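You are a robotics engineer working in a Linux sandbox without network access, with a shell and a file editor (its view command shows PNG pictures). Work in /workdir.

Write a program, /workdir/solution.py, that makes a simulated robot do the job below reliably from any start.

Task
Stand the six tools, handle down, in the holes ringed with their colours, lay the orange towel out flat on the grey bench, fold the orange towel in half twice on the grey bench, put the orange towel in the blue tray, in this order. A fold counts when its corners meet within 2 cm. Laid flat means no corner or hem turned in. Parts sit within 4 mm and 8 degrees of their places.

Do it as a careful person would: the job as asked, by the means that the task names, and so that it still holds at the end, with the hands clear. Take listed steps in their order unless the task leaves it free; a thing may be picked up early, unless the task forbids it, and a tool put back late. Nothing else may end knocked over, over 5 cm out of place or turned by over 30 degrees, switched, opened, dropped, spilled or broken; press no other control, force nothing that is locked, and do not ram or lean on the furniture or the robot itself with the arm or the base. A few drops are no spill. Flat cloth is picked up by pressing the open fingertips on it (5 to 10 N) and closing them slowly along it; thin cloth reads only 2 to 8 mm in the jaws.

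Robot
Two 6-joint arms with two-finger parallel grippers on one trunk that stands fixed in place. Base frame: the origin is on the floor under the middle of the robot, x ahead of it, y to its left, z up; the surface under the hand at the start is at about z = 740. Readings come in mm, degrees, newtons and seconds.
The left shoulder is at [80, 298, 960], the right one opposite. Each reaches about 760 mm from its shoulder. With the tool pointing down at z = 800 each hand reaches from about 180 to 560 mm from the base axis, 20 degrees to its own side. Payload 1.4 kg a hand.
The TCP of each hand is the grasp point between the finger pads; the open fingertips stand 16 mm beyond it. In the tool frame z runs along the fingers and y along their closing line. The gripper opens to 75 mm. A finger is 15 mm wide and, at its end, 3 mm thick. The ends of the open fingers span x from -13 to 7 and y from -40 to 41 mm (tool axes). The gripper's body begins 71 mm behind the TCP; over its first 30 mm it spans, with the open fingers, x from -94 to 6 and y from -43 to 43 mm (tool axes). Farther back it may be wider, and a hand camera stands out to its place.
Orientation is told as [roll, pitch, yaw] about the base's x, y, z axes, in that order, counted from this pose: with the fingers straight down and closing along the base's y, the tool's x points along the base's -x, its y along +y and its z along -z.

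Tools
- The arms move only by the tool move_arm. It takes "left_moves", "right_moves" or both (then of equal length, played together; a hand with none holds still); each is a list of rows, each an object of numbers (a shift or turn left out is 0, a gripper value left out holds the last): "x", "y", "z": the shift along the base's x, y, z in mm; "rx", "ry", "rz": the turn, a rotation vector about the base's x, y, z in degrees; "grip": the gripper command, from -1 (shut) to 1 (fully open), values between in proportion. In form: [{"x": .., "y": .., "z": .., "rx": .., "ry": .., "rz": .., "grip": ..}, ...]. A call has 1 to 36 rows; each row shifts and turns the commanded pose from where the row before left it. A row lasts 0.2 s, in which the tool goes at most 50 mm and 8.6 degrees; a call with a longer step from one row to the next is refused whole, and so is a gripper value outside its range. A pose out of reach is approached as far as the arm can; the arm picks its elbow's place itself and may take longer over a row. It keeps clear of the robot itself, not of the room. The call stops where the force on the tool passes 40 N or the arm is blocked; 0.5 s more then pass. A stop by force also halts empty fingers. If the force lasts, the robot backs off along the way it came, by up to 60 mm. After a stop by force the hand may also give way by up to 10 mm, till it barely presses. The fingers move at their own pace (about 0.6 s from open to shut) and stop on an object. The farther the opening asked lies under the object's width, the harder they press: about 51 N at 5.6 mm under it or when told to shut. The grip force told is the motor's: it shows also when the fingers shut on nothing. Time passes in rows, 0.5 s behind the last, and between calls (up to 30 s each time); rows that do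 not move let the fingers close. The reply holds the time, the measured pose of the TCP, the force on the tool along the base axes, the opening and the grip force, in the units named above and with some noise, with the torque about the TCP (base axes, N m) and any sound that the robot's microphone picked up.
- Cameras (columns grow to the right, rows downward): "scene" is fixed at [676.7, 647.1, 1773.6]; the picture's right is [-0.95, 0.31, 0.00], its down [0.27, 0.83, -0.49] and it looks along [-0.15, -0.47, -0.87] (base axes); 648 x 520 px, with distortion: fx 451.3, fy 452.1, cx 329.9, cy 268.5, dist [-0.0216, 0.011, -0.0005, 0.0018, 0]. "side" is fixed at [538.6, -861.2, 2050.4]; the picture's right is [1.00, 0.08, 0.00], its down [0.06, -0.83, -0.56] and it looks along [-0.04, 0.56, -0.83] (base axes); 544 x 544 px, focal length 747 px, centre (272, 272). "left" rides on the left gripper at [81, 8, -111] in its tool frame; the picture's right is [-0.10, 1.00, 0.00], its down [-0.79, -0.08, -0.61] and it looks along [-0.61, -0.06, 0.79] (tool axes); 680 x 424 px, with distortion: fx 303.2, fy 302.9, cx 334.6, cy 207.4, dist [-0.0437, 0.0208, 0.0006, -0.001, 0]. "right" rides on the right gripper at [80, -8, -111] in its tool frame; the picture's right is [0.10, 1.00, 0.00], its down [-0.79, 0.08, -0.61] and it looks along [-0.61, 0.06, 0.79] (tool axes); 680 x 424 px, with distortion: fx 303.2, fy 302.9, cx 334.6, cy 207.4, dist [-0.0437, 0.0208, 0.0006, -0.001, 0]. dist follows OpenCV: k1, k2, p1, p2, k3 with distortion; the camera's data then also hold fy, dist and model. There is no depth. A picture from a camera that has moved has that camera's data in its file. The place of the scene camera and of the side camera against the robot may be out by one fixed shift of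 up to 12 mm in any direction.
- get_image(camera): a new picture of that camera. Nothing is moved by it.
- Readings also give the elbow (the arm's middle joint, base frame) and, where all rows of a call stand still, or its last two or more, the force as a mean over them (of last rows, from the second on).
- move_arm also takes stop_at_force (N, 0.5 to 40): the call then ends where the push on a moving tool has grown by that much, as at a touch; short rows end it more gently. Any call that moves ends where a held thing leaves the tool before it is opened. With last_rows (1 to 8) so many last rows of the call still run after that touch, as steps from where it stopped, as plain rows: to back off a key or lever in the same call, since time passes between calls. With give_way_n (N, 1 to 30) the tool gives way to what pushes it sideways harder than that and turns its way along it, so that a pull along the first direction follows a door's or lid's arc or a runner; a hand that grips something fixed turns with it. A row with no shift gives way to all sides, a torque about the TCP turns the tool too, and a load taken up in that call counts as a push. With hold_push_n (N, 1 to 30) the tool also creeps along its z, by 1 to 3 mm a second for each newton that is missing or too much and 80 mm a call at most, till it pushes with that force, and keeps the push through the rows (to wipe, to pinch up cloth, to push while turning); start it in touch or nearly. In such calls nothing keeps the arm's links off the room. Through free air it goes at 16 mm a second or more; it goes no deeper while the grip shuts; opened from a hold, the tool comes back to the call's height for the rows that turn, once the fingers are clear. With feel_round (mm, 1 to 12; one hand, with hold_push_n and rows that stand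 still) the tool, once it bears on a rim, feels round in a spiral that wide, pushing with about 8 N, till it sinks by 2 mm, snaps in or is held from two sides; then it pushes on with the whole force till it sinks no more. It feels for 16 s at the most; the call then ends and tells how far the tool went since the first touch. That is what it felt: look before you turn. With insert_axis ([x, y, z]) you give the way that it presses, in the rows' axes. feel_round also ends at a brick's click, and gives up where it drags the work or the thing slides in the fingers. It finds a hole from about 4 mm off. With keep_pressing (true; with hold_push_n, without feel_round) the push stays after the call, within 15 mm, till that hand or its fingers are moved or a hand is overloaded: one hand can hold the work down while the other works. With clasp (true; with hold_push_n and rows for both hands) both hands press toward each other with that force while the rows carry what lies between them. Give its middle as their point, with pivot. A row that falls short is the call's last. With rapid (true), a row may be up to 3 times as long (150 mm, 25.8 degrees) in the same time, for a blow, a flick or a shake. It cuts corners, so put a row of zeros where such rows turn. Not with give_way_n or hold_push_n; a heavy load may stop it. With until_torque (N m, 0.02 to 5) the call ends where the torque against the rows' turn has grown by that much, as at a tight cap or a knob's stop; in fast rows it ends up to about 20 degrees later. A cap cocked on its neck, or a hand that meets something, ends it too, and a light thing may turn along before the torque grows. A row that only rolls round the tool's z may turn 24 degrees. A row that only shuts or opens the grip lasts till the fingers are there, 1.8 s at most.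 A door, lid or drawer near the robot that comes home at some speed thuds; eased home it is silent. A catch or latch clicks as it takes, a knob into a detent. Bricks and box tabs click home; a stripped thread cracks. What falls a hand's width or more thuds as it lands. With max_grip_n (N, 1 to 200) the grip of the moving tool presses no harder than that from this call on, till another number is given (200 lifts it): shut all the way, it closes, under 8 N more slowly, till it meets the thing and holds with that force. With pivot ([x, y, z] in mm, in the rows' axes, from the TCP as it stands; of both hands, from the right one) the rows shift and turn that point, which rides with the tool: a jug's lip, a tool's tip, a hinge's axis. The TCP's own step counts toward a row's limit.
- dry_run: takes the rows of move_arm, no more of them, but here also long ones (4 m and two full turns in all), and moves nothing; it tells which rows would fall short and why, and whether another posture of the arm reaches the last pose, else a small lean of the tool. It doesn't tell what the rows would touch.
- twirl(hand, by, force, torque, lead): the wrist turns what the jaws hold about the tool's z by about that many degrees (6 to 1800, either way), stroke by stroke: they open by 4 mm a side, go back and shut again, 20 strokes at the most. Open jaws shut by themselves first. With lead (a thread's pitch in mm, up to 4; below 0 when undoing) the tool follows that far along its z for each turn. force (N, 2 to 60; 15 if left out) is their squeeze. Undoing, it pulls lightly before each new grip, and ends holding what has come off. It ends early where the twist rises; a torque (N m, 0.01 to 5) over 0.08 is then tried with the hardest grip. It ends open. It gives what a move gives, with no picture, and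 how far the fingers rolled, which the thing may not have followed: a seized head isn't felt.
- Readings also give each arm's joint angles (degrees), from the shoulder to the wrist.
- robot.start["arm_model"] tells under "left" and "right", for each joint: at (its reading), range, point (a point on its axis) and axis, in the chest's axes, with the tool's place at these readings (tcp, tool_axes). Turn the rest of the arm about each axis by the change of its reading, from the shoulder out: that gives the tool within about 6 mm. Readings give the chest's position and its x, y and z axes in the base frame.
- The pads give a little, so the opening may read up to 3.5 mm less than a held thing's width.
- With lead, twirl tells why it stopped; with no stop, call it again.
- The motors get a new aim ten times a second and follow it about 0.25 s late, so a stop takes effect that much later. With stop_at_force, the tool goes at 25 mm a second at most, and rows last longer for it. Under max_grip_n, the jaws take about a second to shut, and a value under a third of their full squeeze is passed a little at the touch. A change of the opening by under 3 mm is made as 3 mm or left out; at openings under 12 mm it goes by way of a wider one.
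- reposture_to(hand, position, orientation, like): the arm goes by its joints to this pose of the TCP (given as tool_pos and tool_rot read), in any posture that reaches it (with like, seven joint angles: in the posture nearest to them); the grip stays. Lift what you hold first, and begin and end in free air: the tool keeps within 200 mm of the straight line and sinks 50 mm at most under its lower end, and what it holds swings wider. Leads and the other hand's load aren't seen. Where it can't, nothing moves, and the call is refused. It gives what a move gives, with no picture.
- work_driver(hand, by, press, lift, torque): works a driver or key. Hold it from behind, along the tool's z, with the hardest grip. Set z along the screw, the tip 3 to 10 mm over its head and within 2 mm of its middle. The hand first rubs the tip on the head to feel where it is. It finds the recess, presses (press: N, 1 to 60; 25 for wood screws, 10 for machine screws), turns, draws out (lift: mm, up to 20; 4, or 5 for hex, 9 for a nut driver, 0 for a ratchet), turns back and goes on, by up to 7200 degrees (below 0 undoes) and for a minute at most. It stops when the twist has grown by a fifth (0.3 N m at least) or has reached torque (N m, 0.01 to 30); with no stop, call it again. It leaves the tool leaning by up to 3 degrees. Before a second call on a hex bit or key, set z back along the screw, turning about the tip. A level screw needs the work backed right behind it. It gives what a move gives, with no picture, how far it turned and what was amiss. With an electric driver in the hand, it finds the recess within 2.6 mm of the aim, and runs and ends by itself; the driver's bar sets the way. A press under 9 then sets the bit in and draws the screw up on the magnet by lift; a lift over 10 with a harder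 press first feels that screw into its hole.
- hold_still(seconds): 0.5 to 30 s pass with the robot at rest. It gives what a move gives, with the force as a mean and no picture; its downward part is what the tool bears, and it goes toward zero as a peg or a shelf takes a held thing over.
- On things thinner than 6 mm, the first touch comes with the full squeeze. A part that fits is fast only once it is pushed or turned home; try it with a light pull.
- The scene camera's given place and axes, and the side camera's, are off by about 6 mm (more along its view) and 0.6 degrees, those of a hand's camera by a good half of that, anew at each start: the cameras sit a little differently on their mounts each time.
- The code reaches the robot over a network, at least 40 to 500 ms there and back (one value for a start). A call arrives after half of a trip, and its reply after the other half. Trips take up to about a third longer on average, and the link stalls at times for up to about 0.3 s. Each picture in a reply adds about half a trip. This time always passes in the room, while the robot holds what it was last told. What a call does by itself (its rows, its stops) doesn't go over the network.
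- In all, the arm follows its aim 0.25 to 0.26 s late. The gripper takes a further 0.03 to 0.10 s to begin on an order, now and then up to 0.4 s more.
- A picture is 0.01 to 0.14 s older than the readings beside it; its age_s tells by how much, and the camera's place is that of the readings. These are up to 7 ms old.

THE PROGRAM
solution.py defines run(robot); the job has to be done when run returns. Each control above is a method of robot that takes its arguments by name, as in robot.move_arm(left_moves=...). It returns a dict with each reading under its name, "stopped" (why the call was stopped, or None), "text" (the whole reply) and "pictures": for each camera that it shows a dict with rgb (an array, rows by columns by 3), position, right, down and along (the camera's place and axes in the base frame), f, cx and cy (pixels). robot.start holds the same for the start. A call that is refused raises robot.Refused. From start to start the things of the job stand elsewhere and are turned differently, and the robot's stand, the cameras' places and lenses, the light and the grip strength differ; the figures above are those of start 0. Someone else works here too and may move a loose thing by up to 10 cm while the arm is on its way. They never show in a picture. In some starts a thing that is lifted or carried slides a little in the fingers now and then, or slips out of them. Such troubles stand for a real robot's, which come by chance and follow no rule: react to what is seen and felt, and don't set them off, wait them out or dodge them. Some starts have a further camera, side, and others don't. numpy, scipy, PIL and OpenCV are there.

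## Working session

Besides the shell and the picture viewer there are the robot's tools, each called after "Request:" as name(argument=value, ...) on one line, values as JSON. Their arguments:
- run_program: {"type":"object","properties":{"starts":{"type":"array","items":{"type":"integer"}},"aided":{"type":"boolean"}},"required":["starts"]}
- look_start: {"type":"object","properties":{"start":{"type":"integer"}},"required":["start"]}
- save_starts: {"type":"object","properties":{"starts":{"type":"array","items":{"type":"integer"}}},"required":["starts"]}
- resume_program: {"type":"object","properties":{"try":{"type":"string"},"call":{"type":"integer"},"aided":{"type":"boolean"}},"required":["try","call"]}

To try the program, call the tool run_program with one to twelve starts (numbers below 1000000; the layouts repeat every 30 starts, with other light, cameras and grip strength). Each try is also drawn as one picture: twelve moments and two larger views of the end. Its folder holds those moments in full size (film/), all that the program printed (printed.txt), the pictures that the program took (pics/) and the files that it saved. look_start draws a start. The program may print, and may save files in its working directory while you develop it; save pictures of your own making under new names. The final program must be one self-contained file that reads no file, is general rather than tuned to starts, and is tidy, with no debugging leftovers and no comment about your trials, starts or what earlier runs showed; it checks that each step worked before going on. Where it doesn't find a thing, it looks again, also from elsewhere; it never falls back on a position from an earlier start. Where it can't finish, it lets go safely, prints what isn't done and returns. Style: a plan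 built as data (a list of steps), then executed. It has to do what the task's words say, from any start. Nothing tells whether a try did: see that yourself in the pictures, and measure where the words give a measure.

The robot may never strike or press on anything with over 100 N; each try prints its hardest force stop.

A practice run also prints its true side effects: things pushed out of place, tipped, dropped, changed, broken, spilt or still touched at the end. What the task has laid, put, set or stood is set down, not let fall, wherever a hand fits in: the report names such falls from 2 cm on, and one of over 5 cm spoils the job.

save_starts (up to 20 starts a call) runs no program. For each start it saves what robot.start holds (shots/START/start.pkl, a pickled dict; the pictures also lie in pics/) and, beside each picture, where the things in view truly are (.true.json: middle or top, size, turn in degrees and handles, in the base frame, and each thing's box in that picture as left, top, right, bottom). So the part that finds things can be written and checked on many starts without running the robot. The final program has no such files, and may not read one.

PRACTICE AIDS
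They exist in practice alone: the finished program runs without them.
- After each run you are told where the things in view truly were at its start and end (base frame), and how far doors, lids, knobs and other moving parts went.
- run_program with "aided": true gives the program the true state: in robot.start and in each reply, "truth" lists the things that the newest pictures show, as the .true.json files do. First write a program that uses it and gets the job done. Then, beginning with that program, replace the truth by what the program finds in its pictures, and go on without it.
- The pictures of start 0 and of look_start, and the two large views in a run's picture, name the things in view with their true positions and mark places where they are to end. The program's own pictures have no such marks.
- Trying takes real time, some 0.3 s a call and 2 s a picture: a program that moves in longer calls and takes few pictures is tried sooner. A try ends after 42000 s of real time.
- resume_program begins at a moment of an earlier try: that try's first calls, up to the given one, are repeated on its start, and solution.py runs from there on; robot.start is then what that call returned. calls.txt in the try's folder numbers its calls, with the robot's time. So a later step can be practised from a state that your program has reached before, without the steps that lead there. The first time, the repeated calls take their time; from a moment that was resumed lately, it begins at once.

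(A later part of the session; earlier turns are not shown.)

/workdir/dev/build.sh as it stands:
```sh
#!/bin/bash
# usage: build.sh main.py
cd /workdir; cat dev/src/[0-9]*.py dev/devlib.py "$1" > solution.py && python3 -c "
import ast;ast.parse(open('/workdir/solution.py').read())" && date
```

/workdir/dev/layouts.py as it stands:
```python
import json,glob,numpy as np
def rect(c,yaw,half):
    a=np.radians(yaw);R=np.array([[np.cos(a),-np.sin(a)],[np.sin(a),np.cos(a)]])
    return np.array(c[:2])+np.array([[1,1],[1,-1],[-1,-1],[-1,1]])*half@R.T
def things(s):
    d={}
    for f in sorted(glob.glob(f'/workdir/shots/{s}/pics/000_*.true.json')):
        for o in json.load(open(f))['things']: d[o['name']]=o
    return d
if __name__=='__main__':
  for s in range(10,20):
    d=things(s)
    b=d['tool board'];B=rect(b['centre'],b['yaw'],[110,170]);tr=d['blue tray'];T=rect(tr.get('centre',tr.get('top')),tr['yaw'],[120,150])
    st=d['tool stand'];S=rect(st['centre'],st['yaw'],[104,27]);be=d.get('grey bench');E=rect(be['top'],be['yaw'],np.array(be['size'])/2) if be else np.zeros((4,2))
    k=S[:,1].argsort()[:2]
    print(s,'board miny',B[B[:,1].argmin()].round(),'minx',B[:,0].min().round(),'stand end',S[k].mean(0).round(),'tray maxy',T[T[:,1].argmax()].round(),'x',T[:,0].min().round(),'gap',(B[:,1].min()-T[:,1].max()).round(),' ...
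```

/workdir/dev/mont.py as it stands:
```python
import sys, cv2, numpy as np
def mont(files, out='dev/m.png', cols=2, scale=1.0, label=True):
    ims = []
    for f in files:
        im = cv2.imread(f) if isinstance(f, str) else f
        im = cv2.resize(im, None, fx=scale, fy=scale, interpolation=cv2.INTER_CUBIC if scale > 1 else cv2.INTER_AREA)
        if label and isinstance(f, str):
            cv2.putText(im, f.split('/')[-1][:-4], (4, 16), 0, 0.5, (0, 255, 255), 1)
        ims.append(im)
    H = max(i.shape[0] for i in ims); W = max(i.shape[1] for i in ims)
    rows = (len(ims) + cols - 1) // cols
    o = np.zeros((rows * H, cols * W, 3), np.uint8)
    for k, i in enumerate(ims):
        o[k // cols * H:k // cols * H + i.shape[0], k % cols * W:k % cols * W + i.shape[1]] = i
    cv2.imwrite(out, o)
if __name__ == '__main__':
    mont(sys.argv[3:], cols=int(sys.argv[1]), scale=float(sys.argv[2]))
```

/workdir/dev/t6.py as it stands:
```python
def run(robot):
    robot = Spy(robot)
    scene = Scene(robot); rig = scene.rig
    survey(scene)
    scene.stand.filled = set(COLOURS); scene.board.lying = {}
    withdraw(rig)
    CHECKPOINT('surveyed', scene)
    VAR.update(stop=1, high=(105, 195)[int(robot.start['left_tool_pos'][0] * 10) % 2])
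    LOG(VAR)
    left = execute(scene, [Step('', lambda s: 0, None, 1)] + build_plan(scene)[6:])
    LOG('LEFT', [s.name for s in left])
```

```bash
cd /workdir/dev; cat env.py | head -30; cat f1.py | head -40; timeout 500 python3 g1.py 1 8 2>&1 | tail -120 | cut -c1-260
```

```text
import glob, sys
sys.path.insert(0, '/workdir/dev')
for _f in sorted(glob.glob('/workdir/dev/src/[0-9]*.py')) + ['/workdir/dev/devlib.py']:
    exec(compile(open(_f).read(), _f, 'exec'))
ALIAS()
from mont import mont
def LOG(*a): print(*[round(float(x), 2) if isinstance(x, (float, np.floating)) else x for x in a])
def SAVE(name, image): pass
def DUMP(name, thing): pass
def load(f): return pickle.load(open(f, 'rb'))
import json
def picture_of(f):
    p = json.load(open(f[:-4] + '.json')); p['rgb'] = cv2.imread(f)[..., ::-1].copy(); return p
class Replay:
    "gives the pictures of a run in their order"
    def __init__(self, run):
        self.start = load('/workdir/shots/%s/start.pkl' % run.split('start')[1])
        self.files = [f for f in sorted(glob.glob('/workdir/runs/%s/pics/*.png' % run)) if not os.path.basename(f).startswith('000')]
    def get_image(self, camera):
        f = self.files.pop(0); assert camera in os.path.basename(f), (f, camera)
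        return {'pictures': {camera: picture_of(f)}}
def survey_views(run, n=14):
    r = Replay(run); rig = Rig(r); views = []
    while len(views) < n:
        name = os.path.basename(r.files[0])[:-4].split('_')[-1]
        if name == 'right' and len(views) > 4 and views[-1].name == 'left': break
        views.append(rig.look(name))
    return rig, views
class Fake:
    "a robot that goes exactly where it is told"
exec(open('/workdir/dev/env.py').read())
from layouts import things
def scene_of(s):
    class R:
        start=load(f'/workdir/shots/{s}/start.pkl')
        def get_image(self,camera): return {'pictures':{camera:self.start['pictures'][camera]}}
    sc=Scene(R()); d=things(s); b=d['tool board']
    pose=level_pose(b['centre'],b['yaw']+90)
    sc.board=Board(pose,dict(zip(COLOURS,range(6)))); sc.board.lying={}; sc.stand=Stand(pose,dict(zip(COLOURS,range(6)))); sc.stand.filled=set(COLOURS)
    return sc,d
def tint(v):
    im=v.rgb[...,::-1].copy()
    im[v.free==0]=(im[v.free==0]*0.5+[60,0,60]).astype(np.uint8)
    for m,c in ((v.towel,(0,255,0)),(v.tray,(0,255,255))):
        cv2.drawContours(im,cv2.findContours(m.astype(np.uint8),cv2.RETR_LIST,1)[0],-1,c,1)
    return im
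if __name__=='__main__':
    ims=[]
    for s in range(20):
        sc,d=scene_of(s); t=time.time()
        views=[look(sc,n) for n in ('scene','right')]
        L0=LOG; LOG=(lambda *a:None) if s not in (0,3,5,10) else LOG
        ok=fit_tray(sc,views[:1]); LOG=L0
        tr=d['blue tray']; A=np.array(d['orange towel']['own_corners'][2])
        tips=sorted(towel_footprint(views[:1]).tips(),key=lambda t:t.flaw)
        print(s,ok and (sc.tray.pose[0]-tr.get('centre',tr.get('top')))[:2],ok and round(wrap(sc.tray.yaw-tr['yaw']-90,180),1),[((t.point-A)[:2].astype(int).tolist(),int(t.inward),round(float(t.flaw),2)) for t in tips[:3]],round(time.time()-t,1))
        ims.append(tint(views[0]))
    mont(ims,'/workdir/dev/m.png',5,0.6)
STEP 
STEP lay the towel flat
   travel 70 0 105.28 123.28
   tray rs [ 479.2 -308.1] -4.0 [256. 296. 240. 336.] 1.0
workplace [245.6 -91.5] 86.49 -177.83
   travel 70 0 35.01 53.01
   tray r [ 478.9 -308. ] -4.07 [  0. 104. 192. 264.] 1.0
  wall 4 [  0. 117.  29.] [ 479.2 -406.5  740. ] [0.6 0.3 0.4]
   carry {'r': '0/0/24/55'}
   travel 70 0 37.02 55.02
   tray rs [ 479.1 -406. ] -0.01 [256. 104. 144. 344.] 1.0
workplace [245.6 -91.5] 86.49 -285.98
  tips [(-43, 'r', [628, -124], 0.06), (-14, 'r', [418, -8], 0.12), (25, 'r', [458, -98], 0.22), (66, 'l', [418, -8], 0.12)]
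   travel 70 0 81.39 99.39
  tip right [ 628. -124.  740.] 129.58 11.2 39.58 seen [ 628. -124.  740.] 129.8 0.06 | [] None
  low [-0. -0.  3.] [0.6 0.3 0.4]
  shut [-17.2  -6.5 -21. ] [0.6 0.3 0.4] 4 | [] None
   carry {'r': '39/27/26/77'}
   carry {'r': '7/19/19/135 -24/18/20/159 -55/16/9/175 -55/48/40/192 -61/49/29/184 -64/64/25/185'}
   carry {'r': '-58/48/28/188 -55/32/17/190 -55/15/7/192 -55/7/10/193 -55/0/13/138'}
   travel 70 0 117.97 135.97
  trail [ 275.6 -231.5  960. ] [536. -46. 740.] -140.8 0.07 319.68 | [] None
   travel 70 0 66.68 84.68
  tip left [536. -46. 740.] -140.8 12.19 -50.8 seen [538. -48. 740.] -144.94 0.06 | [] None
  low [-0.  0.  3.] [-0.8 -0.4  0.6]
  shut [-14.4  11.8 -20.9] [-0.8 -0.4  0.6] 4 | [] None
   carry {'l': '-54/27/27/77'}
   carry {'l': '-33/21/39/118 -11/15/24/135 9/15/18/185 30/15/7/193 30/15/15/171', 'r': '-33/0/7/138 -12/8/7/141 8/16/8/185 30/24/9/181 30/15/11/189'}
  diagonal 4 4 | [] None
   carry {'l': '30/0/9/131 30/0/19/125 30/0/26/36', 'r': '30/7/11/178 30/7/13/144 30/15/26/89'}
   carry {'r': '30/8/24/58'}
   carry {'r': '30/15/27/93'}
   travel 70 0 19.09 37.09
  end [312. -78. 740.] 27.55 0.8 | [] None
   travel 70 0 9.16 27.16
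  tip right [312. -78. 740.] 27.55 0.0 -62.45 seen [306. -80. 740.] 27.78 0.07 | [] None
  low [-0. -0.  3.] [0.6 0.3 0.4]
  shut [-4.9 -7.1 -6.9] [0.6 0.3 0.4] 4 | [] None
   carry {'r': '-62/0/22/82'}
   carry {'l': '41/0/17/20 53/0/7/12 65/8/13/39 67/24/15/70 70/48/22/99 70/56/10/105 70/72/10/109', 'r': '-63/0/30/20 -64/0/23/12 -64/0/9/39 -67/24/21/70 -69/40/23/99 -69/56/33/105 -69/64/9/109'}
  edge 4 4 | [] None
   carry {'l': '69/75/26/111 70/71/19/109 70/56/25/105 66/32/16/85 62/15/14/68 58/0/7/49 54/0/29/54 50/0/27/60 45/0/29/31', 'r': '-69/63/16/111 -69/64/21/109 -69/48/31/105 -65/24/11/85 -61/7/8/68 -57/0/18/49 -53/0/37/54 -49/0/40/42 -45/0/31/31'}
  down 4 4 | [] None
   carry {'l': '45/0/29/67', 'r': '-45/0/34/67'}
   travel 70 0 38.26 56.26
  slab [[242, 51], [252, -242], [655, -228], [644, 65]] [404. 295. 403. 295.] 1.0 lack [0.5 1.  0.8 0.7] creased 0.0 | [] None
DONE lay the towel flat 
STEP fold the towel in half
   travel 70 0 16.83 34.83
  sight left [[-0.0, 1.0], [-0.0, 1.0], [0.0, 1.0], [-1.0, 0.0]] [304. 280.  64. 248.] 1.0 54.44 30.65
  sight right [[-1.0, -0.0], [-0.0, -0.0], [-0.0, -0.0], [-0.0, -0.0]] [104. 336.   0.   0.] 1.0 16.61 20.89
  low [-0.  0.  3.] [-0.8 -0.4  0.6] [0. 0. 3.] [0.6 0.3 0.4]
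  shut [-4.4  3.8 -5.3] [-0.8 -0.4  0.6] 4 [-6.3 -4.6 -2.8] [0.6 0.3 0.4] 4 | [] None
   carry {'l': '-88/4/45/42 -88/4/27/46 -89/4/7/51 -90/19/10/102 -91/43/23/130 -60/41/14/53 -30/39/9/36 -1/37/10/50', 'r': '-88/4/24/42 -88/4/24/46 -89/4/13/51 -89/17/15/102 -88/33/12/130 -59/33/9/48 -30/42/19/24 0/52/23/50'}
   carry {'l': '-1/41/21/54 -1/37/13/63 -1/36/16/66', 'r': '-1/52/10/54 -1/60/27/62 -1/60/23/65'}
  hang | [] None
   carry {'l': '-1/33/16/60 -1/29/15/35 -1/29/29/20 0/22/25/8 -1/30/49/21', 'r': '-1/56/32/58 0/44/13/34 0/36/30/19 0/20/14/8 0/12/16/21'}
  apex left 4 [[607.0, 65.0], [307.0, 55.0]] [[54.0, 12.0], [49.0, 2.0]] [  0.   8. 120.   0.] 0.89 lack [1.2 1.1] creased 0.0 | [] None
  apex right 4 [[609.0, 65.0], [308.0, 54.0]] [[56.0, 3.0], [50.0, -8.0]] [  0.   8. 136.   0.] 0.6 lack [1.  0.5] creased 0.0 | [] None
   carry {'l': '0/21/34/12 1/21/57/17 1/20/52/22', 'r': '1/29/15/11 1/28/17/15 1/36/30/20'}
  down [-0.  0. 16.] 4 [-0. -0. 16.] 4 | [] None
   carry {'l': '1/20/47/20 1/20/51/32', 'r': '1/36/16/20 0/44/31/21'}
   travel 70 0 0.0 8.77
  slab [[259, -25], [252, -219], [551, -230], [558, -37]] [300. 194. 300. 193.] 1.0 lack [0.8 0.2 0.4 1. ] creased 0.0 | [] None
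DONE fold the towel in half 
STEP fold the towel in half again
   travel 70 0 10.29 28.29
  sight left [[-0.0, 1.0], [0.0, 8.0], [0.0, 7.0], [0.0, 1.0]] [216. 264. 112. 216.] 1.0 56.46 32.4
  sight right [[-0.0, -1.0], [-0.0, -1.0], [-0.0, -1.0], [0.0, -0.0]] [216. 224. 104. 272.] 1.0 16.95 32.4
  low [-0.  0.  3.] [-0.8 -0.4  0.6] [-0. -0.  3.] [0.6 0.3 0.4]
  shut [-14.7  23.3 -18.3] [-0.8 -0.4  0.6] 4 [-16.1  -7.9  -5.9] [0.6 0.3 0.4] 4 | [] None
   carry {'l': '-92/20/60/27 -92/21/49/27', 'r': '87/20/25/27 87/21/31/27'}
  apex left 4 [[452.0, -222.0], [459.0, -32.0]] [[-7.0, 4.0], [-7.0, 1.0]] [  8. 112. 200.   0.] 0.76 lack [0.4 0.8] creased 0.0 | [] None
  apex right 4 [[452.0, -224.0], [459.0, -35.0]] [[-6.0, 1.0], [-7.0, -2.0]] [  8.   0. 192. 112.] 0.75 lack [0.5 0.8] creased 0.0 | [] None
   carry {'l': '-92/21/43/32 -89/25/25/32 -89/25/11/32', 'r': '87/21/42/32 85/25/31/32 85/25/31/32'}
  down [-0.  0. 22.] 4 [ 0.  0. 22.] 4 | [] None
   carry {'l': '-91/27/14/29 -92/30/25/22', 'r': '85/25/21/41 85/25/8/50'}
   travel 70 0 4.34 22.34
  slab [[308, -28], [302, -223], [451, -227], [458, -34]] [150. 194. 150. 193.] 1.0 lack [1.4 0.9 0.8 0.8] creased 0.0 | [] None
DONE fold the towel in half again 
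STEP put the towel in the tray
   tray rss [ 478.9 -405.8] -0.04 [256. 336. 256. 344.] 0.99
   travel 70 0 34.82 52.82
  sight right [[0.0, 0.0], [0.0, -0.0], [0.0, -1.0], [0.0, 0.0]] [  0. 152. 192. 168.] 1.0 48.47 23.68
  low [-0. -0.  3.] [0.6 0.3 0.4]
  shut [-14.6  -6.3 -11.2] [0.6 0.3 0.4] 4 | [] None
   carry {'r': '-2/9/50/71 -2/10/48/92'}
   tray rss [ 478.6 -405.7] -0.05 [256. 288. 312. 320.] 0.98
  lifted 4 | [] None
   carry {'r': '0/9/41/75 0/10/42/75 0/10/41/75 0/10/43/92 0/10/49/43 0/10/52/22'}
  in 4 [-40. -78.  16.] | [] None
   carry {'r': '0/9/34/86'}
   travel 70 0 68.01 86.01
   tray rs [ 478.9 -405.6] -0.04 [  0.   0. 120. 288.] 1.0
  in tray 31472 -15.68 [ 478.9 -405.6  740. ] -0.04 | [] None
DONE put the towel in the tray 
STEP put the tray back
   travel 70 0 98.83 116.83
   tray rs [ 478.9 -405.6] -0.04 [  0.   0. 120. 288.] 1.0
   travel 70 0 35.0 53.0
   tray r [ 478.8 -406. ] 0.01 [232.   0.   0. 240.] 1.0
  wall 4 [-147.    0.   29.] [ 478.7 -307.1  740. ] [0.6 0.3 0.4]
   carry {'r': '85/0/41/54'}
8 left [] [] slack (7, 12, 39) room (8, 56) travel (8.77, 62) 28
```

```bash
cd /workdir/dev; sed -i 's/VAR.update(stop=1, high=/VAR.update(until=400, high=/' t6.py; cd ..; dev/build.sh dev/t6.py
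```

```text
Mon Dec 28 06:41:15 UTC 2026
```

Request:
run_program(starts=[0,1,2,3,4,5,6,7,8,9,10,11], aided=true)

```text
start 0: the program ran to its end; ended at 431 s after 184 calls; force stops 0; side effects: towel tray was pushed out of place; picture: runs/049_start0/film.png
truly, at the start (base frame, mm): tool stand middle [621.0, 271.0, 772.0], turned -84.0 degrees; red mop brush middle [337.0, 241.0, 770.0], turned 6.0 degrees; blue ball stylus middle [379.0, 248.0, 770.0], turned 6.0 degrees; yellow sponge stick middle [422.0, 252.0, 770.0], turned 6.0 degrees; green rubber shaper middle [465.0, 260.0, 770.0], turned 6.0 degrees; purple liner brush middle [508.0, 261.0, 770.0], turned 6.0 degrees; black hole punch middle [550.0, 266.0, 770.0], turned 6.0 degrees; orange towel middle [507.0, 21.0, 763.0], its own corners [[436.0, 70.0, 743.0], [503.0, -39.0, 745.0], [629.0, -75.0, 748.0], [480.0, 72.0, 772.0]], 28% lying open; grey bench top [530.0, 15.0, 740.0], turned -90.0 degrees; blue tray top [510.0, -268.0, 744.0], turned -87.0 degrees; tool board middle [486.0, 256.0, 754.0], turned -84.0 degrees; blue tray middle [510.0, -268.0, 755.0], turned -87.0 degrees
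truly, at the end (base frame, mm): tool stand middle [621.0, 271.0, 772.0], turned -84.0 degrees; red mop brush middle [337.0, 241.0, 770.0], turned 6.0 degrees; blue ball stylus middle [379.0, 248.0, 770.0], turned 6.0 degrees; yellow sponge stick middle [422.0, 252.0, 770.0], turned 6.0 degrees; green rubber shaper middle [465.0, 260.0, 770.0], turned 6.0 degrees; purple liner brush middle [508.0, 261.0, 770.0], turned 6.0 degrees; black hole punch middle [550.0, 266.0, 770.0], turned 6.0 degrees; orange towel middle [478.0, -55.0, 743.0], its own corners [[654.0, 88.0, 743.0], [642.0, -205.0, 743.0], [268.0, -191.0, 753.0], [276.0, 89.0, 744.0]], 95% lying open; grey bench top [530.0, 15.0, 740.0], turned -90.0 degrees; blue tray top [523.0, -360.0, 744.0], turned -90.0 degrees; tool board middle [486.0, 256.0, 754.0], turned -84.0 degrees; blue tray middle [523.0, -360.0, 755.0], turned -90.0 degrees

start 1: the program ran to its end; ended at 431 s after 206 calls; force stops 0; side effects: none; picture: runs/049_start1/film.png
truly, at the start (base frame, mm): tool stand middle [625.0, 211.0, 772.0], turned -99.0 degrees; red mop brush middle [343.0, 256.0, 770.0], turned -9.0 degrees; blue ball stylus middle [386.0, 251.0, 770.0], turned -9.0 degrees; yellow sponge stick middle [428.0, 244.0, 770.0], turned -9.0 degrees; green rubber shaper middle [471.0, 241.0, 770.0], turned -9.0 degrees; purple liner brush middle [513.0, 231.0, 770.0], turned -9.0 degrees; black hole punch middle [556.0, 224.0, 770.0], turned -9.0 degrees; orange towel middle [509.0, -27.0, 762.0], its own corners [[435.0, 19.0, 743.0], [503.0, -89.0, 745.0], [628.0, -125.0, 747.0], [494.0, 34.0, 764.0]], 30% lying open; grey bench top [530.0, -35.0, 740.0], turned -90.0 degrees; blue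 tray top [501.0, -352.0, 744.0], turned -89.0 degrees; tool board middle [491.0, 231.0, 754.0], turned -99.0 degrees
truly, at the end (base frame, mm): tool stand middle [625.0, 211.0, 772.0], turned -99.0 degrees; red mop brush middle [343.0, 256.0, 770.0], turned -9.0 degrees; blue ball stylus middle [386.0, 251.0, 770.0], turned -9.0 degrees; yellow sponge stick middle [428.0, 244.0, 770.0], turned -9.0 degrees; green rubber shaper middle [471.0, 241.0, 770.0], turned -9.0 degrees; purple liner brush middle [513.0, 231.0, 770.0], turned -9.0 degrees; black hole punch middle [556.0, 224.0, 770.0], turned -9.0 degrees; orange towel middle [553.0, -39.0, 763.0], its own corners [[595.0, 69.0, 743.0], [426.0, 38.0, 743.0], [596.0, -31.0, 742.0], [569.0, -145.0, 743.0]], 25% lying open; grey bench top [530.0, -35.0, 740.0], turned -90.0 degrees; blue tray top [511.0, -394.0, 744.0], turned -90.0 degrees; tool board middle [491.0, 231.0, 754.0], turned -99.0 degrees; blue tray middle [511.0, -394.0, 755.0], turned -90.0 degrees
Could not lay the towel flat: the left hand cannot get at the towel.

start 2: the program ran to its end; ended at 393 s after 220 calls; force stops 0; side effects: none; picture: runs/049_start2/film.png
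truly, at the start (base frame, mm): tool stand middle [532.0, 247.0, 772.0], turned -93.0 degrees; red mop brush middle [247.0, 266.0, 770.0], turned -3.0 degrees; blue ball stylus middle [290.0, 266.0, 770.0], turned -3.0 degrees; yellow sponge stick middle [333.0, 262.0, 770.0], turned -3.0 degrees; green rubber shaper middle [376.0, 263.0, 770.0], turned -3.0 degrees; purple liner brush middle [419.0, 257.0, 770.0], turned -3.0 degrees; black hole punch middle [462.0, 254.0, 770.0], turned -3.0 degrees; orange towel middle [509.0, -77.0, 762.0], its own corners [[435.0, -31.0, 743.0], [503.0, -139.0, 745.0], [628.0, -175.0, 747.0], [494.0, -16.0, 764.0]], 30% lying open; grey bench top [530.0, -85.0, 740.0], turned -90.0 degrees; blue tray top [507.0, -406.0, 744.0], turned -92.0 degrees; tool board middle [396.0, 255.0, 754.0], turned -93.0 degrees
truly, at the end (base frame, mm): tool stand middle [532.0, 247.0, 772.0], turned -93.0 degrees; red mop brush middle [247.0, 266.0, 770.0], turned -3.0 degrees; blue ball stylus middle [290.0, 266.0, 770.0], turned -3.0 degrees; yellow sponge stick middle [333.0, 262.0, 770.0], turned -3.0 degrees; green rubber shaper middle [376.0, 263.0, 770.0], turned -3.0 degrees; purple liner brush middle [419.0, 257.0, 770.0], turned -3.0 degrees; black hole punch middle [462.0, 254.0, 770.0], turned -3.0 degrees; orange towel middle [356.0, -84.0, 749.0], its own corners [[448.0, 134.0, 743.0], [212.0, 8.0, 755.0], [398.0, -225.0, 750.0], [491.0, -224.0, 751.0]], 67% lying open; grey bench top [530.0, -85.0, 740.0], turned -90.0 degrees; blue tray top [507.0, -406.0, 744.0], turned -92.0 degrees; tool board middle [396.0, 255.0, 754.0], turned -93.0 degrees; blue tray middle [507.0, -406.0, 755.0], turned -92.0 degrees
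Could not lay the towel flat: the towel has moved.
Could not lay the towel flat: the towel has moved.
Could not lay the towel flat: the towel has moved.
Could not lay the towel flat: the towel has moved.
Could not lay the towel flat: the towel has moved.
Could not lay the towel flat: the towel has moved.
Could not lay the towel flat: the towel has moved.

start 3: the program ran to its end; ended at 537 s after 236 calls; force stops 0; side effects: none; picture: runs/049_start3/film.png
truly, at the start (base frame, mm): tool stand middle [526.0, 233.0, 772.0], turned -98.0 degrees; red mop brush middle [244.0, 274.0, 770.0], turned -8.0 degrees; blue ball stylus middle [287.0, 270.0, 770.0], turned -8.0 degrees; yellow sponge stick middle [329.0, 263.0, 770.0], turned -8.0 degrees; green rubber shaper middle [372.0, 261.0, 770.0], turned -8.0 degrees; purple liner brush middle [414.0, 251.0, 770.0], turned -8.0 degrees; black hole punch middle [457.0, 245.0, 770.0], turned -8.0 degrees; orange towel middle [459.0, -77.0, 762.0], its own corners [[385.0, -31.0, 743.0], [453.0, -139.0, 745.0], [578.0, -175.0, 747.0], [444.0, -16.0, 764.0]], 30% lying open; grey bench top [480.0, -85.0, 740.0], turned -90.0 degrees; blue tray top [564.0, -375.0, 744.0], turned -92.0 degrees; tool board middle [392.0, 251.0, 754.0], turned -98.0 degrees
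truly, at the end (base frame, mm): tool stand middle [526.0, 233.0, 772.0], turned -98.0 degrees; red mop brush middle [244.0, 274.0, 770.0], turned -8.0 degrees; blue ball stylus middle [287.0, 270.0, 770.0], turned -8.0 degrees; yellow sponge stick middle [329.0, 263.0, 770.0], turned -8.0 degrees; green rubber shaper middle [372.0, 261.0, 770.0], turned -8.0 degrees; purple liner brush middle [414.0, 251.0, 770.0], turned -8.0 degrees; black hole punch middle [457.0, 245.0, 770.0], turned -8.0 degrees; orange towel middle [312.0, -138.0, 760.0], its own corners [[341.0, -202.0, 760.0], [309.0, -176.0, 743.0], [442.0, -11.0, 746.0], [436.0, -167.0, 743.0]], 29% lying open; grey bench top [480.0, -85.0, 740.0], turned -90.0 degrees; blue tray top [564.0, -375.0, 744.0], turned -92.0 degrees; tool board middle [392.0, 251.0, 754.0], turned -98.0 degrees; blue tray middle [564.0, -375.0, 755.0], turned -92.0 degrees
Could not lay the towel flat: the towel does not hang out.

start 4: the program ran to its end; ended at 459 s after 206 calls; force stops 0; side effects: none; picture: runs/049_start4/film.png
truly, at the start (base frame, mm): tool stand middle [616.0, 345.0, 772.0], turned -87.0 degrees; red mop brush middle [330.0, 334.0, 770.0], turned 3.0 degrees; blue ball stylus middle [373.0, 338.0, 770.0], turned 3.0 degrees; yellow sponge stick middle [416.0, 339.0, 770.0], turned 3.0 degrees; green rubber shaper middle [459.0, 345.0, 770.0], turned 3.0 degrees; purple liner brush middle [502.0, 343.0, 770.0], turned 3.0 degrees; black hole punch middle [545.0, 344.0, 770.0], turned 3.0 degrees; orange towel middle [509.0, 23.0, 762.0], its own corners [[435.0, 69.0, 743.0], [503.0, -39.0, 745.0], [628.0, -75.0, 747.0], [494.0, 84.0, 764.0]], 30% lying open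; grey bench top [530.0, 15.0, 740.0], turned -90.0 degrees; blue tray top [431.0, -328.0, 744.0], turned -86.0 degrees; blue tray middle [431.0, -328.0, 755.0], turned -86.0 degrees; tool board middle [480.0, 339.0, 754.0], turned -87.0 degrees
truly, at the end (base frame, mm): tool stand middle [616.0, 345.0, 772.0], turned -87.0 degrees; red mop brush middle [330.0, 334.0, 770.0], turned 3.0 degrees; blue ball stylus middle [373.0, 338.0, 770.0], turned 3.0 degrees; yellow sponge stick middle [416.0, 339.0, 770.0], turned 3.0 degrees; green rubber shaper middle [459.0, 345.0, 770.0], turned 3.0 degrees; purple liner brush middle [502.0, 343.0, 770.0], turned 3.0 degrees; black hole punch middle [545.0, 344.0, 770.0], turned 3.0 degrees; orange towel middle [461.0, -6.0, 744.0], its own corners [[348.0, 141.0, 749.0], [340.0, -148.0, 749.0], [653.0, -161.0, 743.0], [665.0, 131.0, 743.0]], 89% lying open; grey bench top [530.0, 15.0, 740.0], turned -90.0 degrees; blue tray top [431.0, -328.0, 744.0], turned -86.0 degrees; blue tray middle [431.0, -328.0, 755.0], turned -86.0 degrees; tool board middle [480.0, 339.0, 754.0], turned -87.0 degrees

start 5: the program ran to its end; ended at 402 s after 194 calls; force stops 0; side effects: none; picture: runs/049_start5/film.png
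truly, at the start (base frame, mm): tool stand middle [501.0, 239.0, 772.0], turned -93.0 degrees; red mop brush middle [216.0, 254.0, 770.0], turned -3.0 degrees; blue ball stylus middle [259.0, 254.0, 770.0], turned -3.0 degrees; yellow sponge stick middle [302.0, 251.0, 770.0], turned -3.0 degrees; green rubber shaper middle [345.0, 253.0, 770.0], turned -3.0 degrees; purple liner brush middle [388.0, 247.0, 770.0], turned -3.0 degrees; black hole punch middle [431.0, 245.0, 770.0], turned -3.0 degrees; orange towel middle [457.0, 22.0, 763.0], its own corners [[386.0, 70.0, 743.0], [453.0, -39.0, 745.0], [579.0, -75.0, 747.0], [462.0, 134.0, 806.0]], 28% lying open; grey bench top [480.0, 15.0, 740.0], turned -90.0 degrees; blue tray top [373.0, -318.0, 744.0], turned -95.0 degrees; tool board middle [365.0, 245.0, 754.0], turned -93.0 degrees; blue tray middle [373.0, -318.0, 755.0], turned -95.0 degrees
truly, at the end (base frame, mm): tool stand middle [501.0, 239.0, 772.0], turned -93.0 degrees; red mop brush middle [216.0, 254.0, 770.0], turned -3.0 degrees; blue ball stylus middle [259.0, 254.0, 770.0], turned -3.0 degrees; yellow sponge stick middle [302.0, 251.0, 770.0], turned -3.0 degrees; green rubber shaper middle [345.0, 253.0, 770.0], turned -3.0 degrees; purple liner brush middle [388.0, 247.0, 770.0], turned -3.0 degrees; black hole punch middle [431.0, 245.0, 770.0], turned -3.0 degrees; orange towel middle [406.0, -347.0, 757.0], its own corners [[474.0, -250.0, 756.0], [475.0, -256.0, 750.0], [463.0, -246.0, 764.0], [454.0, -254.0, 770.0]], 26% lying open; grey bench top [480.0, 15.0, 740.0], turned -90.0 degrees; blue tray top [384.0, -361.0, 744.0], turned -90.0 degrees; tool board middle [365.0, 245.0, 754.0], turned -93.0 degrees; blue tray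 middle [384.0, -361.0, 755.0], turned -90.0 degrees

start 6: the program ran to its end; ended at 441 s after 205 calls; force stops 0; side effects: none; picture: runs/049_start6/film.png
truly, at the start (base frame, mm): tool stand middle [601.0, 297.0, 772.0], turned -96.0 degrees; red mop brush middle [318.0, 330.0, 770.0], turned -6.0 degrees; blue ball stylus middle [361.0, 327.0, 770.0], turned -6.0 degrees; yellow sponge stick middle [403.0, 322.0, 770.0], turned -6.0 degrees; green rubber shaper middle [447.0, 320.0, 770.0], turned -6.0 degrees; purple liner brush middle [489.0, 312.0, 770.0], turned -6.0 degrees; black hole punch middle [532.0, 307.0, 770.0], turned -6.0 degrees; orange towel middle [459.0, 23.0, 762.0], its own corners [[385.0, 69.0, 743.0], [453.0, -39.0, 745.0], [578.0, -75.0, 747.0], [444.0, 84.0, 764.0]], 30% lying open; grey bench top [480.0, 15.0, 740.0], turned -90.0 degrees; blue tray top [511.0, -317.0, 744.0], turned -91.0 degrees; tool board middle [466.0, 312.0, 754.0], turned -96.0 degrees
truly, at the end (base frame, mm): tool stand middle [601.0, 297.0, 772.0], turned -96.0 degrees; red mop brush middle [318.0, 330.0, 770.0], turned -6.0 degrees; blue ball stylus middle [361.0, 327.0, 770.0], turned -6.0 degrees; yellow sponge stick middle [403.0, 322.0, 770.0], turned -6.0 degrees; green rubber shaper middle [447.0, 320.0, 770.0], turned -6.0 degrees; purple liner brush middle [489.0, 312.0, 770.0], turned -6.0 degrees; black hole punch middle [532.0, 307.0, 770.0], turned -6.0 degrees; orange towel middle [401.0, -1.0, 747.0], its own corners [[624.0, -83.0, 745.0], [539.0, 43.0, 750.0], [259.0, 106.0, 743.0], [276.0, -144.0, 743.0]], 71% lying open; grey bench top [480.0, 15.0, 740.0], turned -90.0 degrees; blue tray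 top [511.0, -317.0, 744.0], turned -91.0 degrees; tool board middle [466.0, 312.0, 754.0], turned -96.0 degrees; blue tray middle [511.0, -317.0, 755.0], turned -91.0 degrees

start 7: the program ran to its end; ended at 457 s after 226 calls; force stops 0; side effects: none; picture: runs/049_start7/film.png
truly, at the start (base frame, mm): tool stand middle [581.0, 291.0, 772.0], turned -82.0 degrees; red mop brush middle [298.0, 252.0, 770.0], turned 8.0 degrees; blue ball stylus middle [340.0, 260.0, 770.0], turned 8.0 degrees; yellow sponge stick middle [383.0, 266.0, 770.0], turned 8.0 degrees; green rubber shaper middle [425.0, 275.0, 770.0], turned 8.0 degrees; purple liner brush middle [468.0, 278.0, 770.0], turned 8.0 degrees; black hole punch middle [511.0, 283.0, 770.0], turned 8.0 degrees; orange towel middle [459.0, -27.0, 762.0], its own corners [[385.0, 19.0, 743.0], [453.0, -89.0, 745.0], [578.0, -125.0, 747.0], [444.0, 34.0, 764.0]], 30% lying open; grey bench top [480.0, -35.0, 740.0], turned -90.0 degrees; blue tray top [352.0, -332.0, 744.0], turned -99.0 degrees; tool board middle [446.0, 272.0, 754.0], turned -82.0 degrees; blue tray middle [352.0, -332.0, 755.0], turned -99.0 degrees
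truly, at the end (base frame, mm): tool stand middle [581.0, 291.0, 772.0], turned -82.0 degrees; red mop brush middle [298.0, 252.0, 770.0], turned 8.0 degrees; blue ball stylus middle [340.0, 260.0, 770.0], turned 8.0 degrees; yellow sponge stick middle [383.0, 266.0, 770.0], turned 8.0 degrees; green rubber shaper middle [425.0, 275.0, 770.0], turned 8.0 degrees; purple liner brush middle [468.0, 278.0, 770.0], turned 8.0 degrees; black hole punch middle [511.0, 283.0, 770.0], turned 8.0 degrees; orange towel middle [427.0, -46.0, 745.0], its own corners [[332.0, 95.0, 749.0], [317.0, -133.0, 748.0], [548.0, -204.0, 743.0], [568.0, 90.0, 744.0]], 79% lying open; grey bench top [480.0, -35.0, 740.0], turned -90.0 degrees; blue tray top [352.0, -357.0, 744.0], turned -91.0 degrees; blue tray middle [352.0, -357.0, 755.0], turned -91.0 degrees; tool board middle [446.0, 272.0, 754.0], turned -82.0 degrees

start 8: the program ran to its end; ended at 406 s after 199 calls; force stops 0; side effects: towel tray was pushed out of place; picture: runs/049_start8/film.png
truly, at the start (base frame, mm): tool stand middle [562.0, 202.0, 772.0], turned -110.0 degrees; red mop brush middle [295.0, 302.0, 770.0], turned -20.0 degrees; blue ball stylus middle [336.0, 289.0, 770.0], turned -20.0 degrees; yellow sponge stick middle [376.0, 273.0, 770.0], turned -20.0 degrees; green rubber shaper middle [418.0, 262.0, 770.0], turned -20.0 degrees; purple liner brush middle [457.0, 244.0, 770.0], turned -20.0 degrees; black hole punch middle [497.0, 228.0, 770.0], turned -20.0 degrees; orange towel middle [508.0, -28.0, 762.0], its own corners [[435.0, 20.0, 743.0], [503.0, -89.0, 745.0], [628.0, -124.0, 747.0], [490.0, 29.0, 764.0]], 29% lying open; grey bench top [530.0,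 -35.0, 740.0], turned -90.0 degrees; blue tray top [479.0, -308.0, 744.0], turned -94.0 degrees; tool board middle [435.0, 248.0, 754.0], turned -110.0 degrees; blue tray middle [479.0, -308.0, 755.0], turned -94.0 degrees
truly, at the end (base frame, mm): tool stand middle [562.0, 202.0, 772.0], turned -110.0 degrees; red mop brush middle [295.0, 302.0, 770.0], turned -20.0 degrees; blue ball stylus middle [336.0, 289.0, 770.0], turned -20.0 degrees; yellow sponge stick middle [376.0, 273.0, 770.0], turned -20.0 degrees; green rubber shaper middle [418.0, 262.0, 770.0], turned -20.0 degrees; purple liner brush middle [457.0, 244.0, 770.0], turned -20.0 degrees; black hole punch middle [497.0, 228.0, 770.0], turned -20.0 degrees; orange towel middle [410.0, -116.0, 747.0], its own corners [[543.0, 88.0, 749.0], [261.0, 56.0, 755.0], [309.0, -219.0, 743.0], [517.0, -282.0, 743.0]], 82% lying open; grey bench top [530.0, -35.0, 740.0], turned -90.0 degrees; blue tray top [485.0, -404.0, 744.0], turned -91.0 degrees; tool board middle [435.0, 248.0, 754.0], turned -110.0 degrees; blue tray middle [485.0, -404.0, 755.0], turned -91.0 degrees
Could not lay the towel flat: the towel has moved.
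Could not lay the towel flat: the towel has moved.
Could not lay the towel flat: the towel has moved.
Could not lay the towel flat: the towel has moved.

start 9: the program ran to its end; ended at 404 s after 212 calls; force stops 0; side effects: towel tray was pushed out of place; picture: runs/049_start9/film.png
truly, at the start (base frame, mm): tool stand middle [630.0, 307.0, 772.0], turned -70.0 degrees; red mop brush middle [361.0, 211.0, 770.0], turned 20.0 degrees; blue ball stylus middle [401.0, 228.0, 770.0], turned 20.0 degrees; yellow sponge stick middle [442.0, 241.0, 770.0], turned 20.0 degrees; green rubber shaper middle [481.0, 260.0, 770.0], turned 20.0 degrees; purple liner brush middle [522.0, 271.0, 770.0], turned 20.0 degrees; black hole punch middle [563.0, 285.0, 770.0], turned 20.0 degrees; orange towel middle [509.0, -27.0, 762.0], its own corners [[435.0, 19.0, 743.0], [503.0, -89.0, 745.0], [628.0, -125.0, 747.0], [494.0, 34.0, 764.0]], 30% lying open; grey bench top [530.0, -35.0, 740.0], turned -90.0 degrees; blue tray top [441.0, -336.0, 744.0], turned -79.0 degrees; tool board middle [502.0, 260.0, 754.0], turned -70.0 degrees; blue tray middle [441.0, -336.0, 755.0], turned -79.0 degrees
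truly, at the end (base frame, mm): tool stand middle [630.0, 307.0, 772.0], turned -70.0 degrees; red mop brush middle [361.0, 211.0, 770.0], turned 20.0 degrees; blue ball stylus middle [401.0, 228.0, 770.0], turned 20.0 degrees; yellow sponge stick middle [442.0, 241.0, 770.0], turned 20.0 degrees; green rubber shaper middle [481.0, 260.0, 770.0], turned 20.0 degrees; purple liner brush middle [522.0, 271.0, 770.0], turned 20.0 degrees; black hole punch middle [563.0, 285.0, 770.0], turned 20.0 degrees; orange towel middle [447.0, -68.0, 745.0], its own corners [[588.0, 83.0, 743.0], [611.0, -213.0, 743.0], [346.0, -213.0, 749.0], [363.0, 64.0, 749.0]], 78% lying open; grey bench top [530.0, -35.0, 740.0], turned -90.0 degrees; blue tray top [451.0, -387.0, 744.0], turned -90.0 degrees; blue tray middle [451.0, -387.0, 755.0], turned -90.0 degrees; tool board middle [502.0, 260.0, 754.0], turned -70.0 degrees
Could not lay the towel flat: the towel is not in the left hand.

start 10: the program ran to its end; ended at 504 s after 233 calls; force stops 0; side effects: none; picture: runs/049_start10/film.png
truly, at the start (base frame, mm): tool stand middle [559.0, 347.0, 772.0], turned -87.0 degrees; red mop brush middle [273.0, 335.0, 770.0], turned 3.0 degrees; blue ball stylus middle [316.0, 339.0, 770.0], turned 3.0 degrees; yellow sponge stick middle [359.0, 340.0, 770.0], turned 3.0 degrees; green rubber shaper middle [402.0, 346.0, 770.0], turned 3.0 degrees; purple liner brush middle [445.0, 344.0, 770.0], turned 3.0 degrees; black hole punch middle [488.0, 346.0, 770.0], turned 3.0 degrees; orange towel middle [459.0, 23.0, 762.0], its own corners [[385.0, 69.0, 743.0], [453.0, -39.0, 745.0], [578.0, -75.0, 747.0], [444.0, 84.0, 764.0]], 30% lying open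; grey bench top [480.0, 15.0, 740.0], turned -90.0 degrees; blue tray top [413.0, -296.0, 744.0], turned -73.0 degrees; tool board middle [423.0, 340.0, 754.0], turned -87.0 degrees; blue tray middle [413.0, -296.0, 755.0], turned -73.0 degrees
truly, at the end (base frame, mm): tool stand middle [559.0, 347.0, 772.0], turned -87.0 degrees; red mop brush middle [273.0, 335.0, 770.0], turned 3.0 degrees; blue ball stylus middle [316.0, 339.0, 770.0], turned 3.0 degrees; yellow sponge stick middle [359.0, 340.0, 770.0], turned 3.0 degrees; green rubber shaper middle [402.0, 346.0, 770.0], turned 3.0 degrees; purple liner brush middle [445.0, 344.0, 770.0], turned 3.0 degrees; black hole punch middle [488.0, 346.0, 770.0], turned 3.0 degrees; orange towel middle [361.0, -24.0, 750.0], its own corners [[563.0, -151.0, 743.0], [297.0, -157.0, 743.0], [323.0, 123.0, 743.0], [254.0, 34.0, 749.0]], 55% lying open; grey bench top [480.0, 15.0, 740.0], turned -90.0 degrees; blue tray top [414.0, -299.0, 744.0], turned -90.0 degrees; tool board middle [423.0, 340.0, 754.0], turned -87.0 degrees; blue tray middle [414.0, -299.0, 755.0], turned -90.0 degrees

start 11: the program ran to its end; ended at 458 s after 227 calls; force stops 0; side effects: none; picture: runs/049_start11/film.png
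truly, at the start (base frame, mm): tool stand middle [588.0, 245.0, 772.0], turned -97.0 degrees; red mop brush middle [306.0, 283.0, 770.0], turned -7.0 degrees; blue ball stylus middle [348.0, 280.0, 770.0], turned -7.0 degrees; yellow sponge stick middle [391.0, 273.0, 770.0], turned -7.0 degrees; green rubber shaper middle [434.0, 271.0, 770.0], turned -7.0 degrees; purple liner brush middle [476.0, 262.0, 770.0], turned -7.0 degrees; black hole punch middle [519.0, 256.0, 770.0], turned -7.0 degrees; orange towel middle [506.0, 22.0, 763.0], its own corners [[436.0, 70.0, 743.0], [503.0, -39.0, 745.0], [629.0, -74.0, 747.0], [479.0, 71.0, 773.0]], 28% lying open; blue tray top [579.0, -314.0, 744.0], turned -85.0 degrees; tool board middle [454.0, 262.0, 754.0], turned -97.0 degrees
truly, at the end (base frame, mm): tool stand middle [588.0, 245.0, 772.0], turned -97.0 degrees; red mop brush middle [306.0, 283.0, 770.0], turned -7.0 degrees; blue ball stylus middle [348.0, 280.0, 770.0], turned -7.0 degrees; yellow sponge stick middle [391.0, 273.0, 770.0], turned -7.0 degrees; green rubber shaper middle [434.0, 271.0, 770.0], turned -7.0 degrees; purple liner brush middle [476.0, 262.0, 770.0], turned -7.0 degrees; black hole punch middle [519.0, 256.0, 770.0], turned -7.0 degrees; orange towel middle [453.0, -47.0, 744.0], its own corners [[243.0, -172.0, 744.0], [266.0, 109.0, 743.0], [672.0, 80.0, 749.0], [575.0, -184.0, 743.0]], 96% lying open; grey bench top [530.0, 15.0, 740.0], turned -90.0 degrees; blue tray top [576.0, -363.0, 744.0], turned -91.0 degrees; tool board middle [454.0, 262.0, 754.0], turned -97.0 degrees; blue tray middle [576.0, -363.0, 755.0], turned -91.0 degrees
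Could not lay the towel flat: the right hand cannot get at the towel.
```

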